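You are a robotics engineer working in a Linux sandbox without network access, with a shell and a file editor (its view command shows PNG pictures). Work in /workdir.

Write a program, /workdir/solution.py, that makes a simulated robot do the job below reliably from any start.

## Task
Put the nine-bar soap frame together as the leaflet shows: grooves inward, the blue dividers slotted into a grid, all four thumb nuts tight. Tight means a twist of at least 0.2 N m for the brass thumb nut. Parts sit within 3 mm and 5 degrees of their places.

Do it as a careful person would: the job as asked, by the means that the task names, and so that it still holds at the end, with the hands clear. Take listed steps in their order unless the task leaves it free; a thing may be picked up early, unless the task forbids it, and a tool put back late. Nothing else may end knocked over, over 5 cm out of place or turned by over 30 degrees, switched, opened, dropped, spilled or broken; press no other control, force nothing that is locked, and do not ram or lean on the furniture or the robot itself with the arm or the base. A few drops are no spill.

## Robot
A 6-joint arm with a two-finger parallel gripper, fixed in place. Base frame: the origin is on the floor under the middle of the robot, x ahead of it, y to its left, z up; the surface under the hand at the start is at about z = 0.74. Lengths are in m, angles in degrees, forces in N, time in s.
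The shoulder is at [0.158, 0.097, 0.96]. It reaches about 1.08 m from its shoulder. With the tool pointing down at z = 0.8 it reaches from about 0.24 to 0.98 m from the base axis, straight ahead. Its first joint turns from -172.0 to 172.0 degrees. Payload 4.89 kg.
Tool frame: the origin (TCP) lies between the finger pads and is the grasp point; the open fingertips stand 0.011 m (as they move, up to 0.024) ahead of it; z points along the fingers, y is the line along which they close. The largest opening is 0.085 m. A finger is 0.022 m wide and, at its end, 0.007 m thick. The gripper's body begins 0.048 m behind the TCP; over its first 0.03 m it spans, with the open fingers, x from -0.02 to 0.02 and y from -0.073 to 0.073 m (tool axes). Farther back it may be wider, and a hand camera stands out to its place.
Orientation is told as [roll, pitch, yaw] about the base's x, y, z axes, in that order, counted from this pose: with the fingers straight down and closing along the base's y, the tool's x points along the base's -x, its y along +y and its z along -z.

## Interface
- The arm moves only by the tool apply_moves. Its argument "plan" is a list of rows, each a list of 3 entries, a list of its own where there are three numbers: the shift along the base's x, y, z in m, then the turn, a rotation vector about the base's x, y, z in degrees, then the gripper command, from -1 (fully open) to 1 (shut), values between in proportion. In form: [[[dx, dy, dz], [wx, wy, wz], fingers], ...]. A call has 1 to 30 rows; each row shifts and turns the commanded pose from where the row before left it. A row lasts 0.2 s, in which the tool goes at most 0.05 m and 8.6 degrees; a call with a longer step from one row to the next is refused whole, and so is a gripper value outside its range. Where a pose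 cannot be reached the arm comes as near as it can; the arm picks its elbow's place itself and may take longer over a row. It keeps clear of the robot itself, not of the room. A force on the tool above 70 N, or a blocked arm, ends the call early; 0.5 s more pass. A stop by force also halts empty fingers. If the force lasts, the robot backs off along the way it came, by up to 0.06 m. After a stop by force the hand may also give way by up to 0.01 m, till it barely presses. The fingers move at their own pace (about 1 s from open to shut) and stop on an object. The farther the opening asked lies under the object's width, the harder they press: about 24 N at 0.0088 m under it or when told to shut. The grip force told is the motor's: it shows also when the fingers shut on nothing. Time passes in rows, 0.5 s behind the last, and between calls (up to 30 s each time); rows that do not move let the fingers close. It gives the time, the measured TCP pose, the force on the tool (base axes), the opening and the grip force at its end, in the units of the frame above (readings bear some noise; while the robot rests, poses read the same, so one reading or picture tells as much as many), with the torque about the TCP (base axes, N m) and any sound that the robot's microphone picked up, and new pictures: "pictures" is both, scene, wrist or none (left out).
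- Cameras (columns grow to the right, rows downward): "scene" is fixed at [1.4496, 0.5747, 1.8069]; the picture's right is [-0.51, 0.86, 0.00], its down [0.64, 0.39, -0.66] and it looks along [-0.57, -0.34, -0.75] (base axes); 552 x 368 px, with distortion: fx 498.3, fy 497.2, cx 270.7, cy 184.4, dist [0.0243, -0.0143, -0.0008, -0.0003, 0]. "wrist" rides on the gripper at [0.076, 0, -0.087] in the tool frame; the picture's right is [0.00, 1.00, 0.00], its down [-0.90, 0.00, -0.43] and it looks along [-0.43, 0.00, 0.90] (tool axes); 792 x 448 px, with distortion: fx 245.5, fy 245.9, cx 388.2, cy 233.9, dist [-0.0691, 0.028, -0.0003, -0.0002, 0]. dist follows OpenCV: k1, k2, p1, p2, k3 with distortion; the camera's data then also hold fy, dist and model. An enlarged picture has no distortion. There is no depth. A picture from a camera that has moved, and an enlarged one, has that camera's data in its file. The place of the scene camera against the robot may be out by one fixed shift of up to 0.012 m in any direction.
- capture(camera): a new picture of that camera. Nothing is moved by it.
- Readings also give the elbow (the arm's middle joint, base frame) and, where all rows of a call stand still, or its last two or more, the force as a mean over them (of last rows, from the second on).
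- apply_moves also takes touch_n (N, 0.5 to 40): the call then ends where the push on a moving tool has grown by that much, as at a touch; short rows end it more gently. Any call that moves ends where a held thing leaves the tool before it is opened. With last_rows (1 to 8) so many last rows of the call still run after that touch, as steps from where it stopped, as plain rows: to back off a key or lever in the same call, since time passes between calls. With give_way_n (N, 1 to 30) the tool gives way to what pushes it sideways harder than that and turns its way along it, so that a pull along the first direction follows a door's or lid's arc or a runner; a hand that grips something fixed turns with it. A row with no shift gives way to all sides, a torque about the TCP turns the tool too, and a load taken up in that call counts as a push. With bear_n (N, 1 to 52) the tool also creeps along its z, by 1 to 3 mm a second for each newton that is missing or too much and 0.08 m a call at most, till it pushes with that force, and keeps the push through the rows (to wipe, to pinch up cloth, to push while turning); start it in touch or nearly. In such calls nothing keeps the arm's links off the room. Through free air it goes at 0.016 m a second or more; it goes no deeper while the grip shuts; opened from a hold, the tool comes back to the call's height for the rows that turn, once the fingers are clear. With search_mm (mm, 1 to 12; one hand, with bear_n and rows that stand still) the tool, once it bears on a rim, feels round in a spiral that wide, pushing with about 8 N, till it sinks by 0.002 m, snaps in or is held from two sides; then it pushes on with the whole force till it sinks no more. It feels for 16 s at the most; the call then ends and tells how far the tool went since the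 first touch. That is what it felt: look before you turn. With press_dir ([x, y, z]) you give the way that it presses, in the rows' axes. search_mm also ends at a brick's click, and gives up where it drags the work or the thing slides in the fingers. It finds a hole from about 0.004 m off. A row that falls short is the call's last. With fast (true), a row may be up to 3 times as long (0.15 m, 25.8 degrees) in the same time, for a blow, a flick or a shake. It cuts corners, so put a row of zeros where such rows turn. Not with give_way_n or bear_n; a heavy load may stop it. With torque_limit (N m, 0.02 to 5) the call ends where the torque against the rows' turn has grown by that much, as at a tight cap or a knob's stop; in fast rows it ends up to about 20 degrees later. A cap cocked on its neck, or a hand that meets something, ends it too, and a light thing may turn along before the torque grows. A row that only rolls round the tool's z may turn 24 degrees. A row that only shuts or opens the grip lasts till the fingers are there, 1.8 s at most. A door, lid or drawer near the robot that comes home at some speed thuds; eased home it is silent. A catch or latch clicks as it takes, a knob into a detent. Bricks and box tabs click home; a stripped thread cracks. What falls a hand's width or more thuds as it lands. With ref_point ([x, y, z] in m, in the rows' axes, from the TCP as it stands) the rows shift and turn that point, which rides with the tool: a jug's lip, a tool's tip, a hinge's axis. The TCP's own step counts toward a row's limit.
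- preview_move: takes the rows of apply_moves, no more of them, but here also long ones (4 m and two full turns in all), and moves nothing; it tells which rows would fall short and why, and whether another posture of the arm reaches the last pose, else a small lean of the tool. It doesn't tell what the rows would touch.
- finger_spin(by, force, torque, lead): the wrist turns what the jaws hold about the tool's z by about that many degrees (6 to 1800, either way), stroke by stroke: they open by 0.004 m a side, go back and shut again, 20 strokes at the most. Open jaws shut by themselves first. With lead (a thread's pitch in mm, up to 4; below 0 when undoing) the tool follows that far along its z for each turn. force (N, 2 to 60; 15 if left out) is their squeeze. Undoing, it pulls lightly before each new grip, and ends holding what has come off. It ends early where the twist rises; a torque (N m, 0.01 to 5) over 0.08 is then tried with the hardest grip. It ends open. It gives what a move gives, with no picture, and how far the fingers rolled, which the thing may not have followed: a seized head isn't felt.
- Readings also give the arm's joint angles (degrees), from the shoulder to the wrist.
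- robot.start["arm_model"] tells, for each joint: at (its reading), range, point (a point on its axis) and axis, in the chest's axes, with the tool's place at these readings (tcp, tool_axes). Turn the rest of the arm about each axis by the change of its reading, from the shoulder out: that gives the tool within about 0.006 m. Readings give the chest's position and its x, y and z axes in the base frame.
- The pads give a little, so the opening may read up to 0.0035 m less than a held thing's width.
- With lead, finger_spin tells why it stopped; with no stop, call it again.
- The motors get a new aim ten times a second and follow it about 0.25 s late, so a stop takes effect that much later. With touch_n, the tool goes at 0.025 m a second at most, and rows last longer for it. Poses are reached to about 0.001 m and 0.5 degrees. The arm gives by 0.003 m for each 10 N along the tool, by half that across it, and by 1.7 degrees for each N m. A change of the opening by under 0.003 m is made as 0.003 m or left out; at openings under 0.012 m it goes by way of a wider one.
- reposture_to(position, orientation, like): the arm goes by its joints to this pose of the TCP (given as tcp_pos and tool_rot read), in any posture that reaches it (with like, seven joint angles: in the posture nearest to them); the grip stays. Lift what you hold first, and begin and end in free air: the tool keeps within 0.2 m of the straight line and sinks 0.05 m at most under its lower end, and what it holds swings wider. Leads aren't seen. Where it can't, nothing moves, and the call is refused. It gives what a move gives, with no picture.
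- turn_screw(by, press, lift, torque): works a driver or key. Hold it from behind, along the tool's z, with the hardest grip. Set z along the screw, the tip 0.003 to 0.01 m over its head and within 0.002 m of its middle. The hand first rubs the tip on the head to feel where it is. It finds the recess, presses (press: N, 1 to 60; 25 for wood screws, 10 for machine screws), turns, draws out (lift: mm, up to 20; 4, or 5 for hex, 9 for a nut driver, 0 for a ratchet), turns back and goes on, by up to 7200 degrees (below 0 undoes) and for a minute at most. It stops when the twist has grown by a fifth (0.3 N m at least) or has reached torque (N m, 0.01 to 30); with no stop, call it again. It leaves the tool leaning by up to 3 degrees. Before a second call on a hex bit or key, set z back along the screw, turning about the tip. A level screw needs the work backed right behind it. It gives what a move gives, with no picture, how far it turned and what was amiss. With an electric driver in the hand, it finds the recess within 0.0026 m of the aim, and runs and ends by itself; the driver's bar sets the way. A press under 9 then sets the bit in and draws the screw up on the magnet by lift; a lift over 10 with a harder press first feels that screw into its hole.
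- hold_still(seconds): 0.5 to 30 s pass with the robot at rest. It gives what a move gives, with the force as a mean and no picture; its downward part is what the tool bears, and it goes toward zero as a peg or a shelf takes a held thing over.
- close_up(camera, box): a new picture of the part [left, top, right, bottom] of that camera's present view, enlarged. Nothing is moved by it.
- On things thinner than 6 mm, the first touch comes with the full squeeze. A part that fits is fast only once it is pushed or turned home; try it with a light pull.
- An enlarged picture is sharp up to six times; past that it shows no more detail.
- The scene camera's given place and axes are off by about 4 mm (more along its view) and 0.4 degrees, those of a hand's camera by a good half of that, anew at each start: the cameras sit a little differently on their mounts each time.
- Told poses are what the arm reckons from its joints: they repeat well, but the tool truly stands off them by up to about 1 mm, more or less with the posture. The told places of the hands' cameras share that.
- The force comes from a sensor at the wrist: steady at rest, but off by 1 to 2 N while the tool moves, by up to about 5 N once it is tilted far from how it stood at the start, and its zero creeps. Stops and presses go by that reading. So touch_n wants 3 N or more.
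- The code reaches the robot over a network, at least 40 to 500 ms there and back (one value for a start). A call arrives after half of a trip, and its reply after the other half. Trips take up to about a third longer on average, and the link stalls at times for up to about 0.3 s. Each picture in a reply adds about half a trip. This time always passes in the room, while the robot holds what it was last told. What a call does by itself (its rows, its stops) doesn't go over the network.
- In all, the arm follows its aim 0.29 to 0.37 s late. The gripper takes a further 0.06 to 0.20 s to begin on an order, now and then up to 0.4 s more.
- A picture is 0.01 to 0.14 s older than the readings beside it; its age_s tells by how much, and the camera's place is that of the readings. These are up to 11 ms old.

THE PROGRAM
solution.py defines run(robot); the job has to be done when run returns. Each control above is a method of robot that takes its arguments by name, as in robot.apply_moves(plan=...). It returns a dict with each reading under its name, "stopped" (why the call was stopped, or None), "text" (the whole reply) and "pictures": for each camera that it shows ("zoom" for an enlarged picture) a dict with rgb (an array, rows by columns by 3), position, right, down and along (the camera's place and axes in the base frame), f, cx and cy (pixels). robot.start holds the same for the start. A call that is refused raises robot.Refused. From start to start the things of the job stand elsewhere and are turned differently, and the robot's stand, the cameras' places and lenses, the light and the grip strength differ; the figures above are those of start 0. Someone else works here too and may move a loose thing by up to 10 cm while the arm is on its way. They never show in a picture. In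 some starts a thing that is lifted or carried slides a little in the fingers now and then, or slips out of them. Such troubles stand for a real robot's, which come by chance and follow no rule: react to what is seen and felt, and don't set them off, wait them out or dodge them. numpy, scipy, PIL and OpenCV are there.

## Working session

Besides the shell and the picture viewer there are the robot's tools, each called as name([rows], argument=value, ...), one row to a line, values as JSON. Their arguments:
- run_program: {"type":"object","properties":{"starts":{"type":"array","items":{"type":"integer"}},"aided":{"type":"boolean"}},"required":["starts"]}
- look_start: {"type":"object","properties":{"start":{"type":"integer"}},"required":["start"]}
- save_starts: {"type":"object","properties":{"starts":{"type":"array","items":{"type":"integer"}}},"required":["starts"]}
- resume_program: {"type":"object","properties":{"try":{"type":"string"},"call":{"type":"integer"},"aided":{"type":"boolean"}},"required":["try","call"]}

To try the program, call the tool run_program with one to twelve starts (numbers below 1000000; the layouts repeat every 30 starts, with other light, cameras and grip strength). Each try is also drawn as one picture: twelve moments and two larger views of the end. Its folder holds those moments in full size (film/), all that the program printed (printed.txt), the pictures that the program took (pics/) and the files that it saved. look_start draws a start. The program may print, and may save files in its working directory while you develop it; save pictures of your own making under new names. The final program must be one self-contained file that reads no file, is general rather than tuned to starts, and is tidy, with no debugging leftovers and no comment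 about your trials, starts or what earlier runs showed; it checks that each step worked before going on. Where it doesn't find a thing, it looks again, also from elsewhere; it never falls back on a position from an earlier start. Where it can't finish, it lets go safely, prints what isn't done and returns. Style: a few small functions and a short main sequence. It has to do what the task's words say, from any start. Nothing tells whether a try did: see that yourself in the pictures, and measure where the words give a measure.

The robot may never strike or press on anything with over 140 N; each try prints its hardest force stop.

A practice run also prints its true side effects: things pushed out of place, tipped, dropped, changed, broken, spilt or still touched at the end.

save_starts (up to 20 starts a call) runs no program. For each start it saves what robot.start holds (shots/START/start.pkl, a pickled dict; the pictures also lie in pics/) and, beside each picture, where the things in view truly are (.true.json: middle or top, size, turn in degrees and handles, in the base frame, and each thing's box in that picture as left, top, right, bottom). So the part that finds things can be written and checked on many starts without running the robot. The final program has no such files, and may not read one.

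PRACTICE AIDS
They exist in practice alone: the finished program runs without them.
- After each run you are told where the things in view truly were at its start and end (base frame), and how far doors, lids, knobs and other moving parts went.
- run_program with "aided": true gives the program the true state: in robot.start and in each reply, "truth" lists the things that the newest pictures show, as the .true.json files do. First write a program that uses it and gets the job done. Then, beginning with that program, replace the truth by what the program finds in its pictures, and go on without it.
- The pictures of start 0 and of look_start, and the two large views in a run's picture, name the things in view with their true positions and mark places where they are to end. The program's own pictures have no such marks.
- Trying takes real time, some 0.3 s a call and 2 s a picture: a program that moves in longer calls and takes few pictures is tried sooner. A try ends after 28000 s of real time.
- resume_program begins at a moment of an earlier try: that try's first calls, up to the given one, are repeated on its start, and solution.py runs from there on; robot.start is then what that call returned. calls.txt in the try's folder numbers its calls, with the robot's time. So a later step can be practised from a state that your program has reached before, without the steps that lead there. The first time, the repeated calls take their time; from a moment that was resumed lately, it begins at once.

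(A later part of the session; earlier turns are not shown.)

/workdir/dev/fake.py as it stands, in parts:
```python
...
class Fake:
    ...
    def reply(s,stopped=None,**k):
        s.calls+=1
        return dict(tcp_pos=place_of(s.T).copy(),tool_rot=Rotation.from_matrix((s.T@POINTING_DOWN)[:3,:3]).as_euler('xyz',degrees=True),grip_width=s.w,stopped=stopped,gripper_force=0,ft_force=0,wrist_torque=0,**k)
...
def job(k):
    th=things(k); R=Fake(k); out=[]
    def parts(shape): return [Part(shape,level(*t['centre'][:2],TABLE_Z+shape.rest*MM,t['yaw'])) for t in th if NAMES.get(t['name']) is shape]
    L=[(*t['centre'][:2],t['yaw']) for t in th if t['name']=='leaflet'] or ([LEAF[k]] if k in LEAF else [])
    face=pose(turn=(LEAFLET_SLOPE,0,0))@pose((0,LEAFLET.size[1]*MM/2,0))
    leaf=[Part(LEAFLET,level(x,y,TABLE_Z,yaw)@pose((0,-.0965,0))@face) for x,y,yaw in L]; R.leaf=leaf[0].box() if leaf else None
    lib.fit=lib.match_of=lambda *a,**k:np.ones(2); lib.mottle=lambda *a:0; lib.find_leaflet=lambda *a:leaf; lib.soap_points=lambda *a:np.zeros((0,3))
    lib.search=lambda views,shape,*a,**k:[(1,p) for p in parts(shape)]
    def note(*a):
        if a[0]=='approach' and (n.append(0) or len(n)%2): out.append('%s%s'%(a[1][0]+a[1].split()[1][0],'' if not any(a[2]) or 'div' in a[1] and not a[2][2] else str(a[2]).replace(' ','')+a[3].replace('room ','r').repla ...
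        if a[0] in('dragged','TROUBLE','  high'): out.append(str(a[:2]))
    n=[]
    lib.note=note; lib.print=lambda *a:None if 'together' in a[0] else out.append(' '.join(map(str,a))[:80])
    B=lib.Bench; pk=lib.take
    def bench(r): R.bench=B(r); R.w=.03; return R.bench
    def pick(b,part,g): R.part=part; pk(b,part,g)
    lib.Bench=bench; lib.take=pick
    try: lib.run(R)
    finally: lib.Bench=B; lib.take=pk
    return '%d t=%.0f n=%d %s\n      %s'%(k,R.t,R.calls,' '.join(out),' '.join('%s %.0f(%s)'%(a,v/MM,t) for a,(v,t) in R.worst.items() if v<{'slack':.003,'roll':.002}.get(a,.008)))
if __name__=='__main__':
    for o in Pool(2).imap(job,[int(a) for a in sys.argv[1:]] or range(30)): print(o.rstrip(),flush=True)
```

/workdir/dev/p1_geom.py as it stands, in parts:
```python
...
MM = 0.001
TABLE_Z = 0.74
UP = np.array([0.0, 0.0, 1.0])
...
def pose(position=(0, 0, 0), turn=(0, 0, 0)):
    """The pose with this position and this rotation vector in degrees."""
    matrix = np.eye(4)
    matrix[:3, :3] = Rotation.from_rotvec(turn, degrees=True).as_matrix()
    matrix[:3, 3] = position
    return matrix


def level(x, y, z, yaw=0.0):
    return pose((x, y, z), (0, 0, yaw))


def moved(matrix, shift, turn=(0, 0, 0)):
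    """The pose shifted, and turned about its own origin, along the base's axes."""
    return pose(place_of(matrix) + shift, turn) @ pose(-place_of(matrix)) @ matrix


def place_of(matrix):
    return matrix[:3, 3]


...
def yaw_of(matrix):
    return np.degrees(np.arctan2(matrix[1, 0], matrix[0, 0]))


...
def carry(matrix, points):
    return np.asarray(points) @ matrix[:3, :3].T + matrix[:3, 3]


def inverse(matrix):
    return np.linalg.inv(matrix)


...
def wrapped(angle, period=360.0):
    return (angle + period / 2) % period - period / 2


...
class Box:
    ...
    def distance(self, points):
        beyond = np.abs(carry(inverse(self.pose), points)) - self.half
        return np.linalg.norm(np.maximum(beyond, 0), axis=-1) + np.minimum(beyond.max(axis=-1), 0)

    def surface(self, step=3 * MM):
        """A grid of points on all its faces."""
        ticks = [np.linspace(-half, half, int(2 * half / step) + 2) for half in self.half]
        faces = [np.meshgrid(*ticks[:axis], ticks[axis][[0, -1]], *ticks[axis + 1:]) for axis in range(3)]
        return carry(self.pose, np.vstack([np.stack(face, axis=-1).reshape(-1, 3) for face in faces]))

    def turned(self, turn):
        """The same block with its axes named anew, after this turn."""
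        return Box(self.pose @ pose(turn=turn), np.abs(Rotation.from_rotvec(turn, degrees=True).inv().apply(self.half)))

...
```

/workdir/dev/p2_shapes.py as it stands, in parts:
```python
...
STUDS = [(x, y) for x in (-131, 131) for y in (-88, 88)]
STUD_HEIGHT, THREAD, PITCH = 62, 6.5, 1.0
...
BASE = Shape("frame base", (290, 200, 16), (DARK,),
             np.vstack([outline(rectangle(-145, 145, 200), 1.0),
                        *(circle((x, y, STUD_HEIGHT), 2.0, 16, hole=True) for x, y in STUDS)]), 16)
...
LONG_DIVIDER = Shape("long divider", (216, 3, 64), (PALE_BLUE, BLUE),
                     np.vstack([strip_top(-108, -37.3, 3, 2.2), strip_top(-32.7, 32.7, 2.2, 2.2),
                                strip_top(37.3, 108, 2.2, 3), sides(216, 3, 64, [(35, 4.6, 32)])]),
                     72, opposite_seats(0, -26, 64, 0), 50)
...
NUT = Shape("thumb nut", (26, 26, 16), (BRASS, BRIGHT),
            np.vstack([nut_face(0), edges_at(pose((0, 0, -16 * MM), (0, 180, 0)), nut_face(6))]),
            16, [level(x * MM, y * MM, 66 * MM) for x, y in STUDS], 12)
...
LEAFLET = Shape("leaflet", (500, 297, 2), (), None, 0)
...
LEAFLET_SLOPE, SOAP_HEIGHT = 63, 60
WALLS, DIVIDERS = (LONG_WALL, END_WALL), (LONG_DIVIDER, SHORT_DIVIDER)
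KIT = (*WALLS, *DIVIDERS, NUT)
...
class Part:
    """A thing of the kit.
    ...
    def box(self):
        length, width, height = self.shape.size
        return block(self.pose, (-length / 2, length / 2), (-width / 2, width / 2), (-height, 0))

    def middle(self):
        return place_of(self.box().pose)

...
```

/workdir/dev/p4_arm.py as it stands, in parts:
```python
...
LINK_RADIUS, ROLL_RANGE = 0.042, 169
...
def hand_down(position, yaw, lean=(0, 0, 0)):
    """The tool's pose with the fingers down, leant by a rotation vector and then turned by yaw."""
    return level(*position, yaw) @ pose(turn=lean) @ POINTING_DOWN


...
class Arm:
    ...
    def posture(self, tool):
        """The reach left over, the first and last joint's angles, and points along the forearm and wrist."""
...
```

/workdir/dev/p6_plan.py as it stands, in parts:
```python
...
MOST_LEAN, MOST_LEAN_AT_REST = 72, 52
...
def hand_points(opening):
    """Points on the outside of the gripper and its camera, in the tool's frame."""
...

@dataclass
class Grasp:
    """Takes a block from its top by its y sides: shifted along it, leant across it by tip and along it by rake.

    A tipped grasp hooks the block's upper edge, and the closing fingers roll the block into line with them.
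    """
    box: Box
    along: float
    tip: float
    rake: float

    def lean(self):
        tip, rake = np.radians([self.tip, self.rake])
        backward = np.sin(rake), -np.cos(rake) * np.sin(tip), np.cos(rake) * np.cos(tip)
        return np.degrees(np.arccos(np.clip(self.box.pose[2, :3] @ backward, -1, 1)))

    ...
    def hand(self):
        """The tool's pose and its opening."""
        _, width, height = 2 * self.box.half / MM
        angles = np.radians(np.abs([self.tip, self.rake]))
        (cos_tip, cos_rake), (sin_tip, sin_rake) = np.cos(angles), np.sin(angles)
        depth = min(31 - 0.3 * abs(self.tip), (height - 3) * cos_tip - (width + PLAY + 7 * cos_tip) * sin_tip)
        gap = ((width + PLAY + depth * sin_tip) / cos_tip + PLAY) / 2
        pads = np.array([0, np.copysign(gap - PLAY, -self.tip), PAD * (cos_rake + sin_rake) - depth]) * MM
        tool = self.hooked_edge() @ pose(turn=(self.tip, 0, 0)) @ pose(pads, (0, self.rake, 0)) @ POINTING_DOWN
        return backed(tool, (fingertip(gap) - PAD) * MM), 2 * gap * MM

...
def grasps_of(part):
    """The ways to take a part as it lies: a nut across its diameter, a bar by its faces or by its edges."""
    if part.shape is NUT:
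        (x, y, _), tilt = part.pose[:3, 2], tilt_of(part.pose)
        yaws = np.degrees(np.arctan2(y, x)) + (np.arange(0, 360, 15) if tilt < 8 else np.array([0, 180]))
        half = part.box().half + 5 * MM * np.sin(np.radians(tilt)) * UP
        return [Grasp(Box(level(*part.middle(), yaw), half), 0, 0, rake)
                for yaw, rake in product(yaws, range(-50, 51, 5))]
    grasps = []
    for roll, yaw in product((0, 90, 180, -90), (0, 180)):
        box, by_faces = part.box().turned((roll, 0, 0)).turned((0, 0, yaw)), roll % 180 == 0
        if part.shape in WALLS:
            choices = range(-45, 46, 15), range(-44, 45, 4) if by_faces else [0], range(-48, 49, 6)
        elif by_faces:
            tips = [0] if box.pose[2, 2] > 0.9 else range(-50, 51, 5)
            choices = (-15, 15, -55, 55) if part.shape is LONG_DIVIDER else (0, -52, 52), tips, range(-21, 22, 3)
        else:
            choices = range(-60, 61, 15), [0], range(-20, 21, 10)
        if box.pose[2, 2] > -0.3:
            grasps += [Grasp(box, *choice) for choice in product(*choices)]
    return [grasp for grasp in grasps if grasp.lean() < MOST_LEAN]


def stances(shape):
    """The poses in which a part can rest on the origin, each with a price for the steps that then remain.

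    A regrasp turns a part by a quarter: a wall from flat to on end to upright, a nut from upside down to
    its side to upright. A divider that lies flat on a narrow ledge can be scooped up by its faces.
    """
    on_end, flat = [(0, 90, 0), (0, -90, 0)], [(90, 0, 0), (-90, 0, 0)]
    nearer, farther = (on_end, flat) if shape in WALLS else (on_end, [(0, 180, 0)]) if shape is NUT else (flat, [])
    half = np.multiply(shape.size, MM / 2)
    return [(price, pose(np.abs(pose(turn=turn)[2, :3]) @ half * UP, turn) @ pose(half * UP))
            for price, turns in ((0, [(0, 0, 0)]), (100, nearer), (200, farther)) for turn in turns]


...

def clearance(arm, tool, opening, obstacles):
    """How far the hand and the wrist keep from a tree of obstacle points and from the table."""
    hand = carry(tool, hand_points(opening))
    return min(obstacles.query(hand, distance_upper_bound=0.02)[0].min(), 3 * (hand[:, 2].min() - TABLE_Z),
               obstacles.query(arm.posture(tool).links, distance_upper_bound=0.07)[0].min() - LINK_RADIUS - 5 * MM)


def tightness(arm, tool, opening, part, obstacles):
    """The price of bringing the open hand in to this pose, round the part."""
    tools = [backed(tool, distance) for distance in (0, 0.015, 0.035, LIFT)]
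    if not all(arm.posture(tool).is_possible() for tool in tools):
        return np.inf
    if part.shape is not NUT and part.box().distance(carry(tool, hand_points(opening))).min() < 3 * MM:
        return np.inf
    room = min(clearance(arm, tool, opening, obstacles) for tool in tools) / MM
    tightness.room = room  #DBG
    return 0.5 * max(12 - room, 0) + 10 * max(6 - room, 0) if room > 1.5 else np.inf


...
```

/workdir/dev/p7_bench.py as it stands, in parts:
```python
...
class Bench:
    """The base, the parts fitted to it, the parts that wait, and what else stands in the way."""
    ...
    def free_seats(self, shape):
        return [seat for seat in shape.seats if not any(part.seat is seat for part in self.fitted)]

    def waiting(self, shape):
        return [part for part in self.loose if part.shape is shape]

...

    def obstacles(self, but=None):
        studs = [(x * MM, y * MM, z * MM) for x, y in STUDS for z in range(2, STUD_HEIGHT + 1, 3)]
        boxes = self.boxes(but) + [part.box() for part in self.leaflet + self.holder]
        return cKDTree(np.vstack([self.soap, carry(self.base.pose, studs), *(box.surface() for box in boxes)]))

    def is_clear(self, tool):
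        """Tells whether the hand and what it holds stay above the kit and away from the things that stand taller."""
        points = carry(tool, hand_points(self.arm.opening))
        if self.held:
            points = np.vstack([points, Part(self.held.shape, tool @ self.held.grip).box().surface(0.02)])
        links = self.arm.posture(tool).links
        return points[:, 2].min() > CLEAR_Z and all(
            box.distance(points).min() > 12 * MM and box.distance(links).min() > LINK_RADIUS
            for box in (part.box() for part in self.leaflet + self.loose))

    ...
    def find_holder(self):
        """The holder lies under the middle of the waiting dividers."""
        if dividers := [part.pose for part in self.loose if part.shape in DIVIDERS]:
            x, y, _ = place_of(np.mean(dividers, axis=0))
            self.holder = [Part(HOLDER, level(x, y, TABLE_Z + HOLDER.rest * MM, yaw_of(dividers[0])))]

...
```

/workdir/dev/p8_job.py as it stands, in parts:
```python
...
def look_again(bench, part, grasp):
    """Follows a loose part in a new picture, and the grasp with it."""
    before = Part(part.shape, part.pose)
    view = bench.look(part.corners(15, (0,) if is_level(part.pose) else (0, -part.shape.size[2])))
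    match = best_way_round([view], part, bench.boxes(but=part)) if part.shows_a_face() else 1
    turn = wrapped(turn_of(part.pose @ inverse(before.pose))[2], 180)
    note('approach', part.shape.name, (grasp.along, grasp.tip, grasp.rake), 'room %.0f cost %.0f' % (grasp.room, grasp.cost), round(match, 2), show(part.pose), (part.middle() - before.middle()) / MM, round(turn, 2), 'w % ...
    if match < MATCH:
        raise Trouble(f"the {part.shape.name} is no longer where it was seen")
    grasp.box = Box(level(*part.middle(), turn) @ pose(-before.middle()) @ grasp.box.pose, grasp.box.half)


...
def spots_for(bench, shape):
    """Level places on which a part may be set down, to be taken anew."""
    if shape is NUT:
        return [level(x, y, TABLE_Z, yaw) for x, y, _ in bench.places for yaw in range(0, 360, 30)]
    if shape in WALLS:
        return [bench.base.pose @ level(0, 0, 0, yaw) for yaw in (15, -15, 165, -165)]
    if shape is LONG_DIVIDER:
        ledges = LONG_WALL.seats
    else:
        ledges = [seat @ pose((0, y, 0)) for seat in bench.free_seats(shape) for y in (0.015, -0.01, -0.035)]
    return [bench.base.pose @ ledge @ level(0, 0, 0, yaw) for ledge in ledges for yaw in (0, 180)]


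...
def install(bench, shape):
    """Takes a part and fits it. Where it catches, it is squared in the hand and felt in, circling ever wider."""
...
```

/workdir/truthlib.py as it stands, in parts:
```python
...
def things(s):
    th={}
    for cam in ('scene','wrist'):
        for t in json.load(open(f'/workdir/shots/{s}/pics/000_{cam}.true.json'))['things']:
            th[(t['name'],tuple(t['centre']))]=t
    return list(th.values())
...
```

```bash
cd /workdir/dev; sed -i 's/np.copysign(gap - PLAY, -self.tip)/-np.copysign(gap - PLAY, self.tip)/' p6_plan.py
python3 - <<'E'
s=open('/workdir/dev/fake.py').read()
s=s.replace("' '.join(out),' '","' '.join(out)[:330],' '").replace("if a[0] in('dragged','TROUBLE','  high')","if a[0] in('dragged','  high')").replace("not any(a[2]) or 'div' in a[1] and not a[2][2]","not any(a[2]) or 'div' in a[1] and not a[2][2] and a[2][0] in (0,-15)")
open('/workdir/dev/fake.py','w').write(s)
E
time python3 fake.py
```

```text
0 t=578 n=197 lw lw(0,8,6)r49c11 lw ew ew ld(15,0,0)r11c3 ld(15,0,0)r11c4 sd sd tn tn tn tn
1 t=611 n=208 lw(0,-4,0)r53c4 lw(-45,44,-6)r6c58 lw ew ew(-15,0,6)r9c9 ew ld ld sd sd tn tn tn tn(0,0,20)r9c15
2 t=543 n=186 lw lw(0,8,0)r49c8 ew(0,-4,0)r7c6 ew(0,-28,0)r17c28 ld(15,0,0)r11c3 ld sd sd tn tn tn tn
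3 t=538 n=186 lw(0,-16,0)r40c16 lw(0,-36,0)r9c37 ew ew ld ld(15,0,0)r11c4 sd sd tn tn tn tn
4 t=570 n=196 lw(0,-8,0)r49c8 lw(0,24,6)r29c26 lw ew ew ld(15,0,0)r12c3 ld(15,0,0)r11c4 sd sd tn tn tn tn
5 t=594 n=206 lw lw(0,20,-12)r8c27 lw ew(0,8,0)r52c8 ew(-45,0,0)r12c9 ew ld ld(15,0,0)r11c4 sd sd tn tn tn tn
6 t=546 n=187 lw(0,-8,0)r11c8 lw(0,20,0)r35c20 ew ew ld ld sd sd tn tn tn tn
7 t=550 n=187 lw(0,16,0)r40c16 lw(0,-36,0)r9c37 ew ew ld ld sd sd tn tn tn tn
8 t=550 n=188 lw lw(0,-8,0)r49c8 ew ew(0,-4,0)r6c7 ld ld sd sd tn tn tn tn
9 t=601 n=199 lw(0,-20,0)r9c22 lw(30,-36,12)r9c48 lw ew ('dragged', np.float64(0.03999617420600742)) ew ld(15,0,0)r12c3 ld sd sd tn tn tn tn
      slack 2(set_down)
10 t=586 n=198 lw lw ew ew(-45,16,-6)r5c46 ew ld ld sd sd tn tn tn tn
11 t=577 n=197 lw lw(0,-12,0)r45c12 ew ew(0,32,-6)r24c34 ew ld(15,0,0)r11c4 ld(15,0,0)r11c4 sd sd tn tn tn tn
12 t=536 n=186 lw lw(0,36,0)r9c37 ew ew ld ld sd sd tn tn tn tn
13 t=539 n=187 lw lw ew ew ld ld sd sd tn tn tn tn
14 t=541 n=186 lw lw(0,20,0)r35c20 ew ew ld(15,0,0)r11c3 ld(15,0,0)r11c4 sd sd tn tn tn tn
15 t=533 n=186 lw(0,-8,0)r49c8 lw(0,32,0)r14c32 ew ew(0,4,0)r6c8 ld(15,0,0)r11c3 ld(15,0,0)r10c4 sd sd tn tn tn tn
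16 t=578 n=198 lw lw ew ew(0,-8,-6)r6c14 ew ld ld(15,0,0)r11c4 sd sd tn tn tn tn
17 t=584 n=198 lw lw ew ew(0,4,-6)r7c10 ew ld(15,0,0)r11c3 ld sd sd tn tn tn tn
18 t=555 n=189 lw lw ew ew(15,0,0)r13c3 ld ld sd sd(0,0,-6)r17c4 tn tn tn tn
19 t=561 n=190 lw lw ew ew ld ld(15,0,0)r11c3 sd sd tn tn tn tn
20 t=582 n=198 lw lw(0,-8,12)r49c14 lw ew ew ld ld sd sd tn tn tn tn
      slack 2(set_down)
21 t=557 n=189 lw lw ew ew ld ld sd sd tn tn tn tn
22 t=538 n=186 lw lw(0,-4,0)r53c4 ew ew ld(15,0,0)r11c3 ld(15,0,0)r11c4 sd sd tn tn tn tn
23 t=540 n=187 lw lw(0,-4,0)r53c4 ew ew ld(15,0,0)r11c3 ld(15,0,0)r11c4 sd sd tn tn tn tn
24 t=573 n=197 lw lw(0,8,0)r49c8 ew ew(-30,0,0)r57c6 ew ld(15,0,0)r11c3 ld(15,0,0)r10c4 sd sd tn tn tn tn
25 t=567 n=196 lw(0,-8,0)r49c8 lw(0,28,0)r22c28 ew ew(0,0,-6)r57c4 ew ld ld sd sd tn tn tn tn
26 t=548 n=186 lw lw(0,-24,0)r29c24 ew ew(15,0,0)r11c3 ld ld sd sd tn tn tn tn
27 t=546 n=188 lw(0,-4,0)r14c4 lw(0,-24,0)r29c24 ew ew ld ld sd sd tn tn tn tn(0,0,5)r9c5
28 t=550 n=187 lw lw ew ew ld(15,0,0)r12c3 ld(15,0,0)r11c4 sd sd tn tn tn tn
29 t=543 n=187 lw lw(0,8,0)r49c8 ew ew ld(15,0,0)r11c3 ld(15,0,0)r11c4 sd sd tn tn tn tn
real	2m42.234s
user	5m15.845s
sys	0m0.394s
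```

```bash
cd /workdir/dev; sed -i 's/choices = (-15, 15, -55, 55) if part.shape/choices = (-15, 50, -55) if part.shape/' p6_plan.py
cat > fake2.py <<'E'
# dry run of recoveries: one part of the given shape lies at a random spot along its way
import sys,time; from fake import *
def case(a):
    k,si,seed=a; shape=KIT[si]; rng=np.random.default_rng([k,si,seed]); th=things(k); R=Fake(k); out=[]; t0=time.process_time()
    def parts(shape): return [Part(shape,level(*t['centre'][:2],TABLE_Z+shape.rest*MM,t['yaw'])) for t in th if NAMES.get(t['name']) is shape]
    L=[(*t['centre'][:2],t['yaw']) for t in th if t['name']=='leaflet'] or ([LEAF[k]] if k in LEAF else [])
    face=pose(turn=(LEAFLET_SLOPE,0,0))@pose((0,LEAFLET.size[1]*MM/2,0))
    leaf=[Part(LEAFLET,level(x,y,TABLE_Z,yaw)@pose((0,-.0965,0))@face) for x,y,yaw in L]; R.leaf=leaf[0].box() if leaf else None
    lib.fit=lib.match_of=lambda *a,**k:np.ones(2)
    b=R.bench=Bench(R); R.w=.03; b.base=parts(BASE)[0]; b.leaflet=leaf; b.loose=[p for s in KIT for p in parts(s)]
    b.places=[place_of(p.pose) for p in b.loose if p.shape not in DIVIDERS]; b.find_holder()
    if k==9 and si>1: b.base.pose=b.base.pose@pose((-.043*np.sign(b.base.pose[0,0]),0,0))
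    b.loose.sort(key=lambda p:np.linalg.norm(p.middle()-b.arm.shoulder))
    n=int(rng.integers(len(shape.seats)))
    for s in KIT[:si+1]:
        for seat in [s.seats[i] for i in rng.permutation(len(s.seats))][:n if s is shape else 9]:
            p=b.waiting(s)[0]; b.loose.remove(p); p.seat=seat; p.pose=b.base.pose@seat; b.fitted.append(p)
    p=b.waiting(shape)[0]; A=p.pose; B=b.base.pose@b.free_seats(shape)[0]
    for _ in range(300):
        u=rng.random(); xy=((1-u)*place_of(A)+u*place_of(B))[:2]+rng.normal(0,.03 if shape is NUT else .02,2)
        yaw=yaw_of(A)+u*wrapped(yaw_of(B)-yaw_of(A),180)+rng.normal(0,8) if shape is not NUT else rng.random()*360
        st=stances(shape); stance=st[rng.integers(len(st))][1] if shape is NUT else st[-1-rng.integers(2)][1]
        inb=np.all(np.abs(carry(inverse(b.base.pose),(*xy,0))[:2])<(.145,.1))
        p.pose=level(*xy,TABLE_Z+.016*inb+.0005,yaw)@stance; pts=p.box().surface(.004)
        studs=carry(b.base.pose,[(x*MM,y*MM,.002) for x,y in STUDS])
        if all(o.box().distance(pts).min()>0 for o in b.frame+b.loose+b.leaflet+b.holder if o is not p) and p.box().distance(studs).min()>.003 and not(shape is NUT and np.all(np.abs(carry(inverse(b.base.pose),(*xy,0))[:2])<(.11,.09))): break
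    else: return None
    p.pose=moved(p.pose,-.0005*UP)
    desc='%d %s n%d u%.2f %s up%s r%.2f'%(k,shape.name,n,u,'base' if inb else 'table',np.round(p.pose[2,:3]).astype(int),np.linalg.norm((p.middle()-b.arm.shoulder)[:2]))
    cnt=[]
    def note(*a):
        if a[0]=='approach' and (cnt.append(0) or len(cnt)%2): out.append(str(a[2]).replace(' ','')+a[3].replace('room ','r').replace(' cost ','c')+a[-1].replace(' ',''))
        if a[0]=='set down': out.append('>%d'%a[2])
    lib.note=note; pk=lib.take
    def take(b,part,g): R.part=part; pk(b,part,g)
    lib.take=take
    def complete():
        while b.free_seats(shape): install(b,shape)
    R.T=b.arm.aim=hand_down((*place_of(b.base.pose)[:2],1.08),b.arm.posture(hand_down(place_of(b.base.pose),0)).swing); b.arm.reply=R.reply()
    try: complete(); res='ok  '
    except Trouble as t: res='FAIL'; out.append(str(t))
    finally: lib.take=pk
    return '%s %s: %s | %s %.0fs'%(res,desc,' '.join(o for o in out if not re.match(r'\((0|-15),0,0\)r\d+c\dw',o))[:200],' '.join('%s %.0f(%s)'%(a,v/MM,t) for a,(v,t) in R.worst.items() if v<{'slack':.002,'roll':.002}.get(a,.004)),time.process_time()-t0)
if __name__=='__main__':
    si=int(sys.argv[1]); seed=int(sys.argv[2])
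    for o in Pool(2).imap(case,[(int(k),si,seed) for k in sys.argv[3:] or range(0,30,2)]):
        if o: print(o,flush=True)
E
time python3 fake2.py 1 0;  time python3 fake2.py 0 0 1 3 5 7 9 11 13 17
```

```text
ok   0 end wall n1 u0.11 table up[ 0 -1  0] r0.80: (0,0,0)r9c214w50 >419 (15,0,-42)r3c181w50 >132 (0,0,-30)r23c32w15 >1 |  216s
ok   2 end wall n0 u0.04 table up[ 0 -1  0] r0.57: (0,-28,0)r17c28w15 (-45,0,42)r2c193w50 >180 (0,0,-36)r248c32w15 >1 | leaf 3(take) 147s
ok   4 end wall n0 u0.11 table up[0 1 0] r0.54: (0,0,0)r6c216w50 >419 (-15,0,42)r3c181w50 >132 (0,0,-30)r249c31w15 >1 |  189s
ok   6 end wall n0 u0.04 table up[0 1 0] r0.61: (0,0,42)r9c145w50 >132 (0,0,-30)r249c31w15 >1 |  82s
ok   8 end wall n1 u0.05 table up[0 1 0] r0.76: (45,0,18)r6c237w50 >429 (-15,0,42)r3c181w50 >132 (0,0,36)r13c31w15 >1 |  232s
ok   10 end wall n1 u0.27 table up[ 0 -1  0] r0.84: (-45,0,42)r7c155w50 >181 (0,0,-24)r250c31w15 >0 |  74s
Still running in the background as job /tmp/bash_jobs.1000/5441e0b27fc0 (pid 6030).
```

```bash
kill -- -$(cat /tmp/bash_jobs.1000/5441e0b27fc0/pid); cd /workdir/dev; python3 - <<'E'
s=open('p6_plan.py').read()
a=s.index('    grasps = []\n'); b=s.index('def stances')
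s=s[:a]+'''    grasps = []
    for roll, yaw in product((0, 90, 180, -90), (0, 180)):
        box = part.box().turned((roll, 0, 0)).turned((0, 0, yaw))
        by_faces, from_above = roll % 180 == 0, box.pose[2, 2] > 0.8
        alongs, tips, rakes = range(-45, 46, 15), [0], range(-48, 49, 6)
        if by_faces and part.shape in DIVIDERS:
            alongs = (-15, 50, -55) if part.shape is LONG_DIVIDER else (0, -52, 52)
            tips, rakes = ([0], range(-21, 22, 3)) if from_above else (range(-50, 51, 5), [0])
        elif by_faces and from_above:
            tips, rakes = range(-44, 45, 4), range(-30, 31, 6)
        grasps += [Grasp(box, *choice) for choice in product(alongs, tips, rakes)]
    return [grasp for grasp in grasps if grasp.lean() < MOST_LEAN]


'''+s[b:]
s=s.replace("by_faces, from_above =","by_faces, faces_up =").replace("if from_above else","if faces_up else").replace("and from_above:","and faces_up:")
open('p6_plan.py','w').write(s)
E
time python3 fake2.py 1 0;  time python3 fake2.py 0 0 1 3 5 7 9 11 13 17
```

```text
ok   0 end wall n1 u0.11 table up[ 0 -1  0] r0.80: (0,0,0)r9c214w50 >419 (15,0,-42)r3c181w50 >132 (0,0,-30)r23c32w15 >1 |  18s
ok   2 end wall n0 u0.04 table up[ 0 -1  0] r0.57: (0,-28,0)r17c28w15 (-45,0,42)r2c193w50 >180 (0,0,-36)r248c32w15 >1 | leaf 3(take) 14s
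ok   4 end wall n0 u0.11 table up[0 1 0] r0.54: (0,0,0)r6c216w50 >419 (-15,0,42)r3c181w50 >132 (0,0,-30)r249c31w15 >1 |  15s
ok   6 end wall n0 u0.04 table up[0 1 0] r0.61: (0,0,42)r9c145w50 >132 (0,0,-30)r249c31w15 >1 |  7s
ok   8 end wall n1 u0.05 table up[0 1 0] r0.76: (45,0,18)r6c237w50 >429 (-15,0,42)r3c181w50 >132 (0,0,36)r13c31w15 >1 |  18s
ok   10 end wall n1 u0.27 table up[ 0 -1  0] r0.84: (-45,0,42)r7c155w50 >181 (0,0,-24)r250c31w15 >0 |  6s
ok   12 end wall n1 u0.00 table up[ 0 -1  0] r0.88: (0,0,0)r9c214w50 >419 (-15,0,42)r3c181w50 >132 (0,0,-30)r249c31w15 >1 |  16s
FAIL 14 end wall n0 u0.09 table up[ 0 -1  0] r0.63: no end wall is to be seen within reach |  2s
FAIL 16 end wall n0 u0.05 table up[ 0 -1  0] r0.78: no end wall is to be seen within reach |  2s
FAIL 18 end wall n1 u0.15 table up[0 1 0] r0.87: no end wall is to be seen within reach |  1s
ok   20 end wall n0 u0.26 table up[0 1 0] r0.60: (0,0,42)r9c145w50 >132 (0,0,-30)r249c31w15 >1 |  5s
ok   22 end wall n1 u0.19 table up[ 0 -1  0] r0.73: (0,0,48)r9c145w50 >132 (0,0,36)r13c31w15 >1 |  3s
ok   24 end wall n0 u0.11 table up[ 0 -1  0] r0.50: (-30,0,0)r57c6w15 >1 (0,0,48)r9c145w50 >132 (0,0,-30)r249c31w15 >1 |  4s
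ok   26 end wall n1 u0.01 table up[0 1 0] r0.80: (0,0,48)r9c145w50 >132 (0,0,36)r13c32w15 >1 |  3s
ok   28 end wall n1 u0.01 table up[ 0 -1  0] r0.83: (0,0,48)r9c145w50 >132 (0,0,-24)r250c31w15 >0 |  3s
ok   1 long wall n0 u0.75 base up[0 1 0] r0.77: (0,0,42)r3c174w50 >132 (0,0,24)r323c31w20 >1 (-45,44,-6)r6c58w20 >1 |  15s
ok   3 long wall n1 u0.24 table up[ 0 -1  0] r0.97: (-15,0,42)r8c148w50 >132 (0,0,24)r323c31w20 >1 |  8s
ok   5 long wall n1 u0.84 base up[0 1 0] r0.74: (-30,0,-42)r3c183w50 >132 (0,0,24)r323c31w20 >1 |  6s
FAIL 7 long wall n1 u0.01 table up[0 1 0] r1.07: no long wall is to be seen within reach |  0s
ok   9 long wall n0 u0.29 base up[0 1 0] r0.90: (-30,0,48)r3c180w50 >132 (0,0,30)r360c31w20 >1 (30,-36,12)r9c48w20 >1 |  19s
ok   11 long wall n0 u0.50 base up[ 0 -1  0] r0.80: (-15,0,42)r3c182w50 >132 (0,0,24)r323c31w20 >1 (0,-12,0)r45c12w20 |  8s
ok   13 long wall n1 u0.86 base up[0 1 0] r0.69: (-15,0,42)r3c179w50 >132 (0,0,30)r360c31w20 >1 |  5s
ok   17 long wall n1 u0.16 table up[ 0 -1  0] r0.74: (-30,0,-42)r9c151w50 >132 (0,0,24)r323c31w20 >0 |  4s
real	1m1.140s
user	1m58.106s
sys	0m0.240s

real	0m33.822s
user	1m5.331s
sys	0m0.132s
```

```bash
cd /workdir/dev; python3 - <<'E'
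s=open('p6_plan.py').read()
a=s.index('def clearance'); b=s.index('def tightness')
s=s[:a]+'''@dataclass
class Obstacles:
    """A tree of points on the things to keep away from, and the base, which like the table may be all but touched."""
    tree: cKDTree
    base: Box

    def room(self, arm, tool, opening):
        """How far the hand and the wrist keep from them."""
        hand, links = carry(tool, hand_points(opening)), arm.posture(tool).links
        return min(self.tree.query(hand, distance_upper_bound=0.02)[0].min(),
                   3 * min(hand[:, 2].min() - TABLE_Z, self.base.distance(hand).min()),
                   self.tree.query(links, distance_upper_bound=0.07)[0].min() - LINK_RADIUS - 5 * MM)


'''+s[b:]
s=s.replace("clearance(arm, tool, opening, obstacles) for","obstacles.room(arm, tool, opening) for")
open('p6_plan.py','w').write(s)
s=open('p7_bench.py').read()
a=s.index('    def obstacles'); b=s.index('    def is_clear')
s=s[:a]+'''    def obstacles(self, but=None):
        studs = [(x * MM, y * MM, z * MM) for x, y in STUDS for z in range(2, STUD_HEIGHT + 1, 3)]
        boxes = [part.box() for part in self.fitted + self.loose + self.leaflet + self.holder if part is not but]
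        boxes.append(Part(BASE, moved(self.base.pose, -7 * MM * UP)).box())
        points = np.vstack([self.soap, carry(self.base.pose, studs), *(box.surface() for box in boxes)])
        return Obstacles(cKDTree(points), self.base.box())

'''+s[b:]
open('p7_bench.py','w').write(s)
E
time python3 fake2.py 2 0;  time python3 fake2.py 3 0; time python3 fake2.py 4 0
```

```text
FAIL 0 thumb nut n1 u0.94 table up[ 0  0 -1] r0.77: (0,0,0)r7c214w26 >415 (0,0,0)r9c214w26 >415 (0,0,0)r9c214w26 >415 (0,0,0)r9c214w26 >415 (0,0,0)r9c214w26 >415 (0,0,0)r9c214w26 >415 (0,0,0)r9c214w26 >415 no good grip on the thumb nut |  68s
FAIL 2 thumb nut n3 u0.05 table up[-1  0  0] r0.82: (0,0,0)r9c114w26 >215 (0,0,0)r9c114w26 >215 (0,0,0)r9c114w26 >215 (0,0,0)r9c114w26 >215 (0,0,0)r9c114w26 >215 (0,0,0)r9c114w26 >215 (0,0,0)r9c114w26 >215 no good grip on the thumb nut |  12s
ok   4 thumb nut n1 u0.06 table up[0 0 1] r0.69:  |  2s
FAIL 6 thumb nut n0 u0.11 table up[ 0  0 -1] r0.58: (0,0,0)r9c214w26 >415 (0,0,0)r9c214w26 >415 (0,0,0)r9c214w26 >415 (0,0,0)r9c214w26 >415 (0,0,0)r9c214w26 >415 (0,0,0)r9c214w26 >415 (0,0,0)r9c214w26 >415 no good grip on the thumb nut |  69s
ok   8 thumb nut n2 u0.00 table up[0 0 1] r0.64: (0,0,-5)r9c5w26 |  2s
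FAIL 10 thumb nut n1 u0.40 table up[-1  0  0] r0.50: (0,0,0)r9c114w26 >215 (0,0,0)r9c114w26 >215 (0,0,0)r9c114w26 >215 (0,0,0)r9c114w26 >215 (0,0,0)r9c114w26 >215 (0,0,0)r9c114w26 >215 (0,0,0)r9c114w26 >215 no good grip on the thumb nut |  11s
FAIL 12 thumb nut n0 u0.05 table up[1 0 0] r0.43: (0,0,0)r9c114w26 >215 (0,0,0)r9c114w26 >215 (0,0,0)r9c114w26 >215 (0,0,0)r9c114w26 >215 (0,0,0)r9c114w26 >215 (0,0,0)r9c114w26 >215 (0,0,0)r9c114w26 >215 no good grip on the thumb nut |  12s
FAIL 14 thumb nut n0 u0.84 table up[ 0  0 -1] r0.74: (0,0,10)r3c253w26 >415 (0,0,0)r9c214w26 >415 (0,0,0)r9c214w26 >415 (0,0,0)r9c214w26 >415 (0,0,0)r9c214w26 >415 (0,0,0)r9c214w26 >415 (0,0,0)r9c214w26 >415 no good grip on the thumb nut |  51s
ok   16 thumb nut n2 u0.31 table up[0 0 1] r0.50:  |  1s
FAIL 18 thumb nut n3 u0.24 table up[-1  0  0] r0.70: (0,0,0)r9c114w26 >215 (0,0,0)r9c114w26 >215 (0,0,0)r9c114w26 >215 (0,0,0)r9c114w26 >215 (0,0,0)r9c114w26 >215 (0,0,0)r9c114w26 >215 (0,0,0)r9c114w26 >215 no good grip on the thumb nut |  7s
ok   20 thumb nut n1 u0.38 table up[0 0 1] r0.67:  |  2s
ok   22 thumb nut n1 u0.02 table up[0 0 1] r0.61:  |  2s
ok   24 thumb nut n2 u0.45 table up[0 0 1] r0.61: (0,0,5)r9c5w26 |  1s
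FAIL 26 thumb nut n3 u0.11 table up[-1  0  0] r0.87: (0,0,0)r9c114w26 >215 (0,0,0)r9c114w26 >215 (0,0,0)r9c114w26 >215 (0,0,0)r9c114w26 >215 (0,0,0)r9c114w26 >215 (0,0,0)r9c114w26 >215 (0,0,0)r9c114w26 >215 no good grip on the thumb nut |  7s
FAIL 28 thumb nut n0 u0.48 base up[1 0 0] r0.48: (0,0,-35)r2c184w26 >215 (0,0,0)r9c114w26 >215 (0,0,0)r9c114w26 >215 (0,0,0)r9c114w26 >215 (0,0,0)r9c114w26 >215 (0,0,0)r9c114w26 >215 (0,0,0)r9c114w26 >215 (0,0,0)r9c114w26 >215 no good grip on the th |  13s
real	0m3.294s
user	0m5.754s
sys	0m0.121s

real	0m4.155s
user	0m7.393s
sys	0m0.101s

real	2m15.707s
user	4m20.511s
sys	0m0.216s
```

```bash
cd /workdir; ls; ls dev; wc -l dev/p*.py
```

```text
dev
lay.py
lg.sh
mont.py
pic_at.py
pics
runs
shots
slides.py
solution.py
start0
summ.py
summ.txt
truthlib.py
base0.npy
build.py
drops.py
fake.py
fake2.py
lib.py
mount0.npy
p1_geom.py
p2_shapes.py
p3_vision.py
p3b_fallen.py
p4_arm.py
p5_cam.py
p6_plan.py
p7_bench.py
p8_job.py
pic.py
t1.py
t10.py
t11.py
t12.py
t2.py
t3.py
t4.py
t5.py
t6.py
t7.py
t8.py
t9.py
x_drop.py
x_log.py
x_q.py
x_survey.py
  124 dev/p1_geom.py
  158 dev/p2_shapes.py
  227 dev/p3_vision.py
  146 dev/p3b_fallen.py
  165 dev/p4_arm.py
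   43 dev/p5_cam.py
  171 dev/p6_plan.py
  277 dev/p7_bench.py
  426 dev/p8_job.py
   25 dev/pic.py
 1762 total
```

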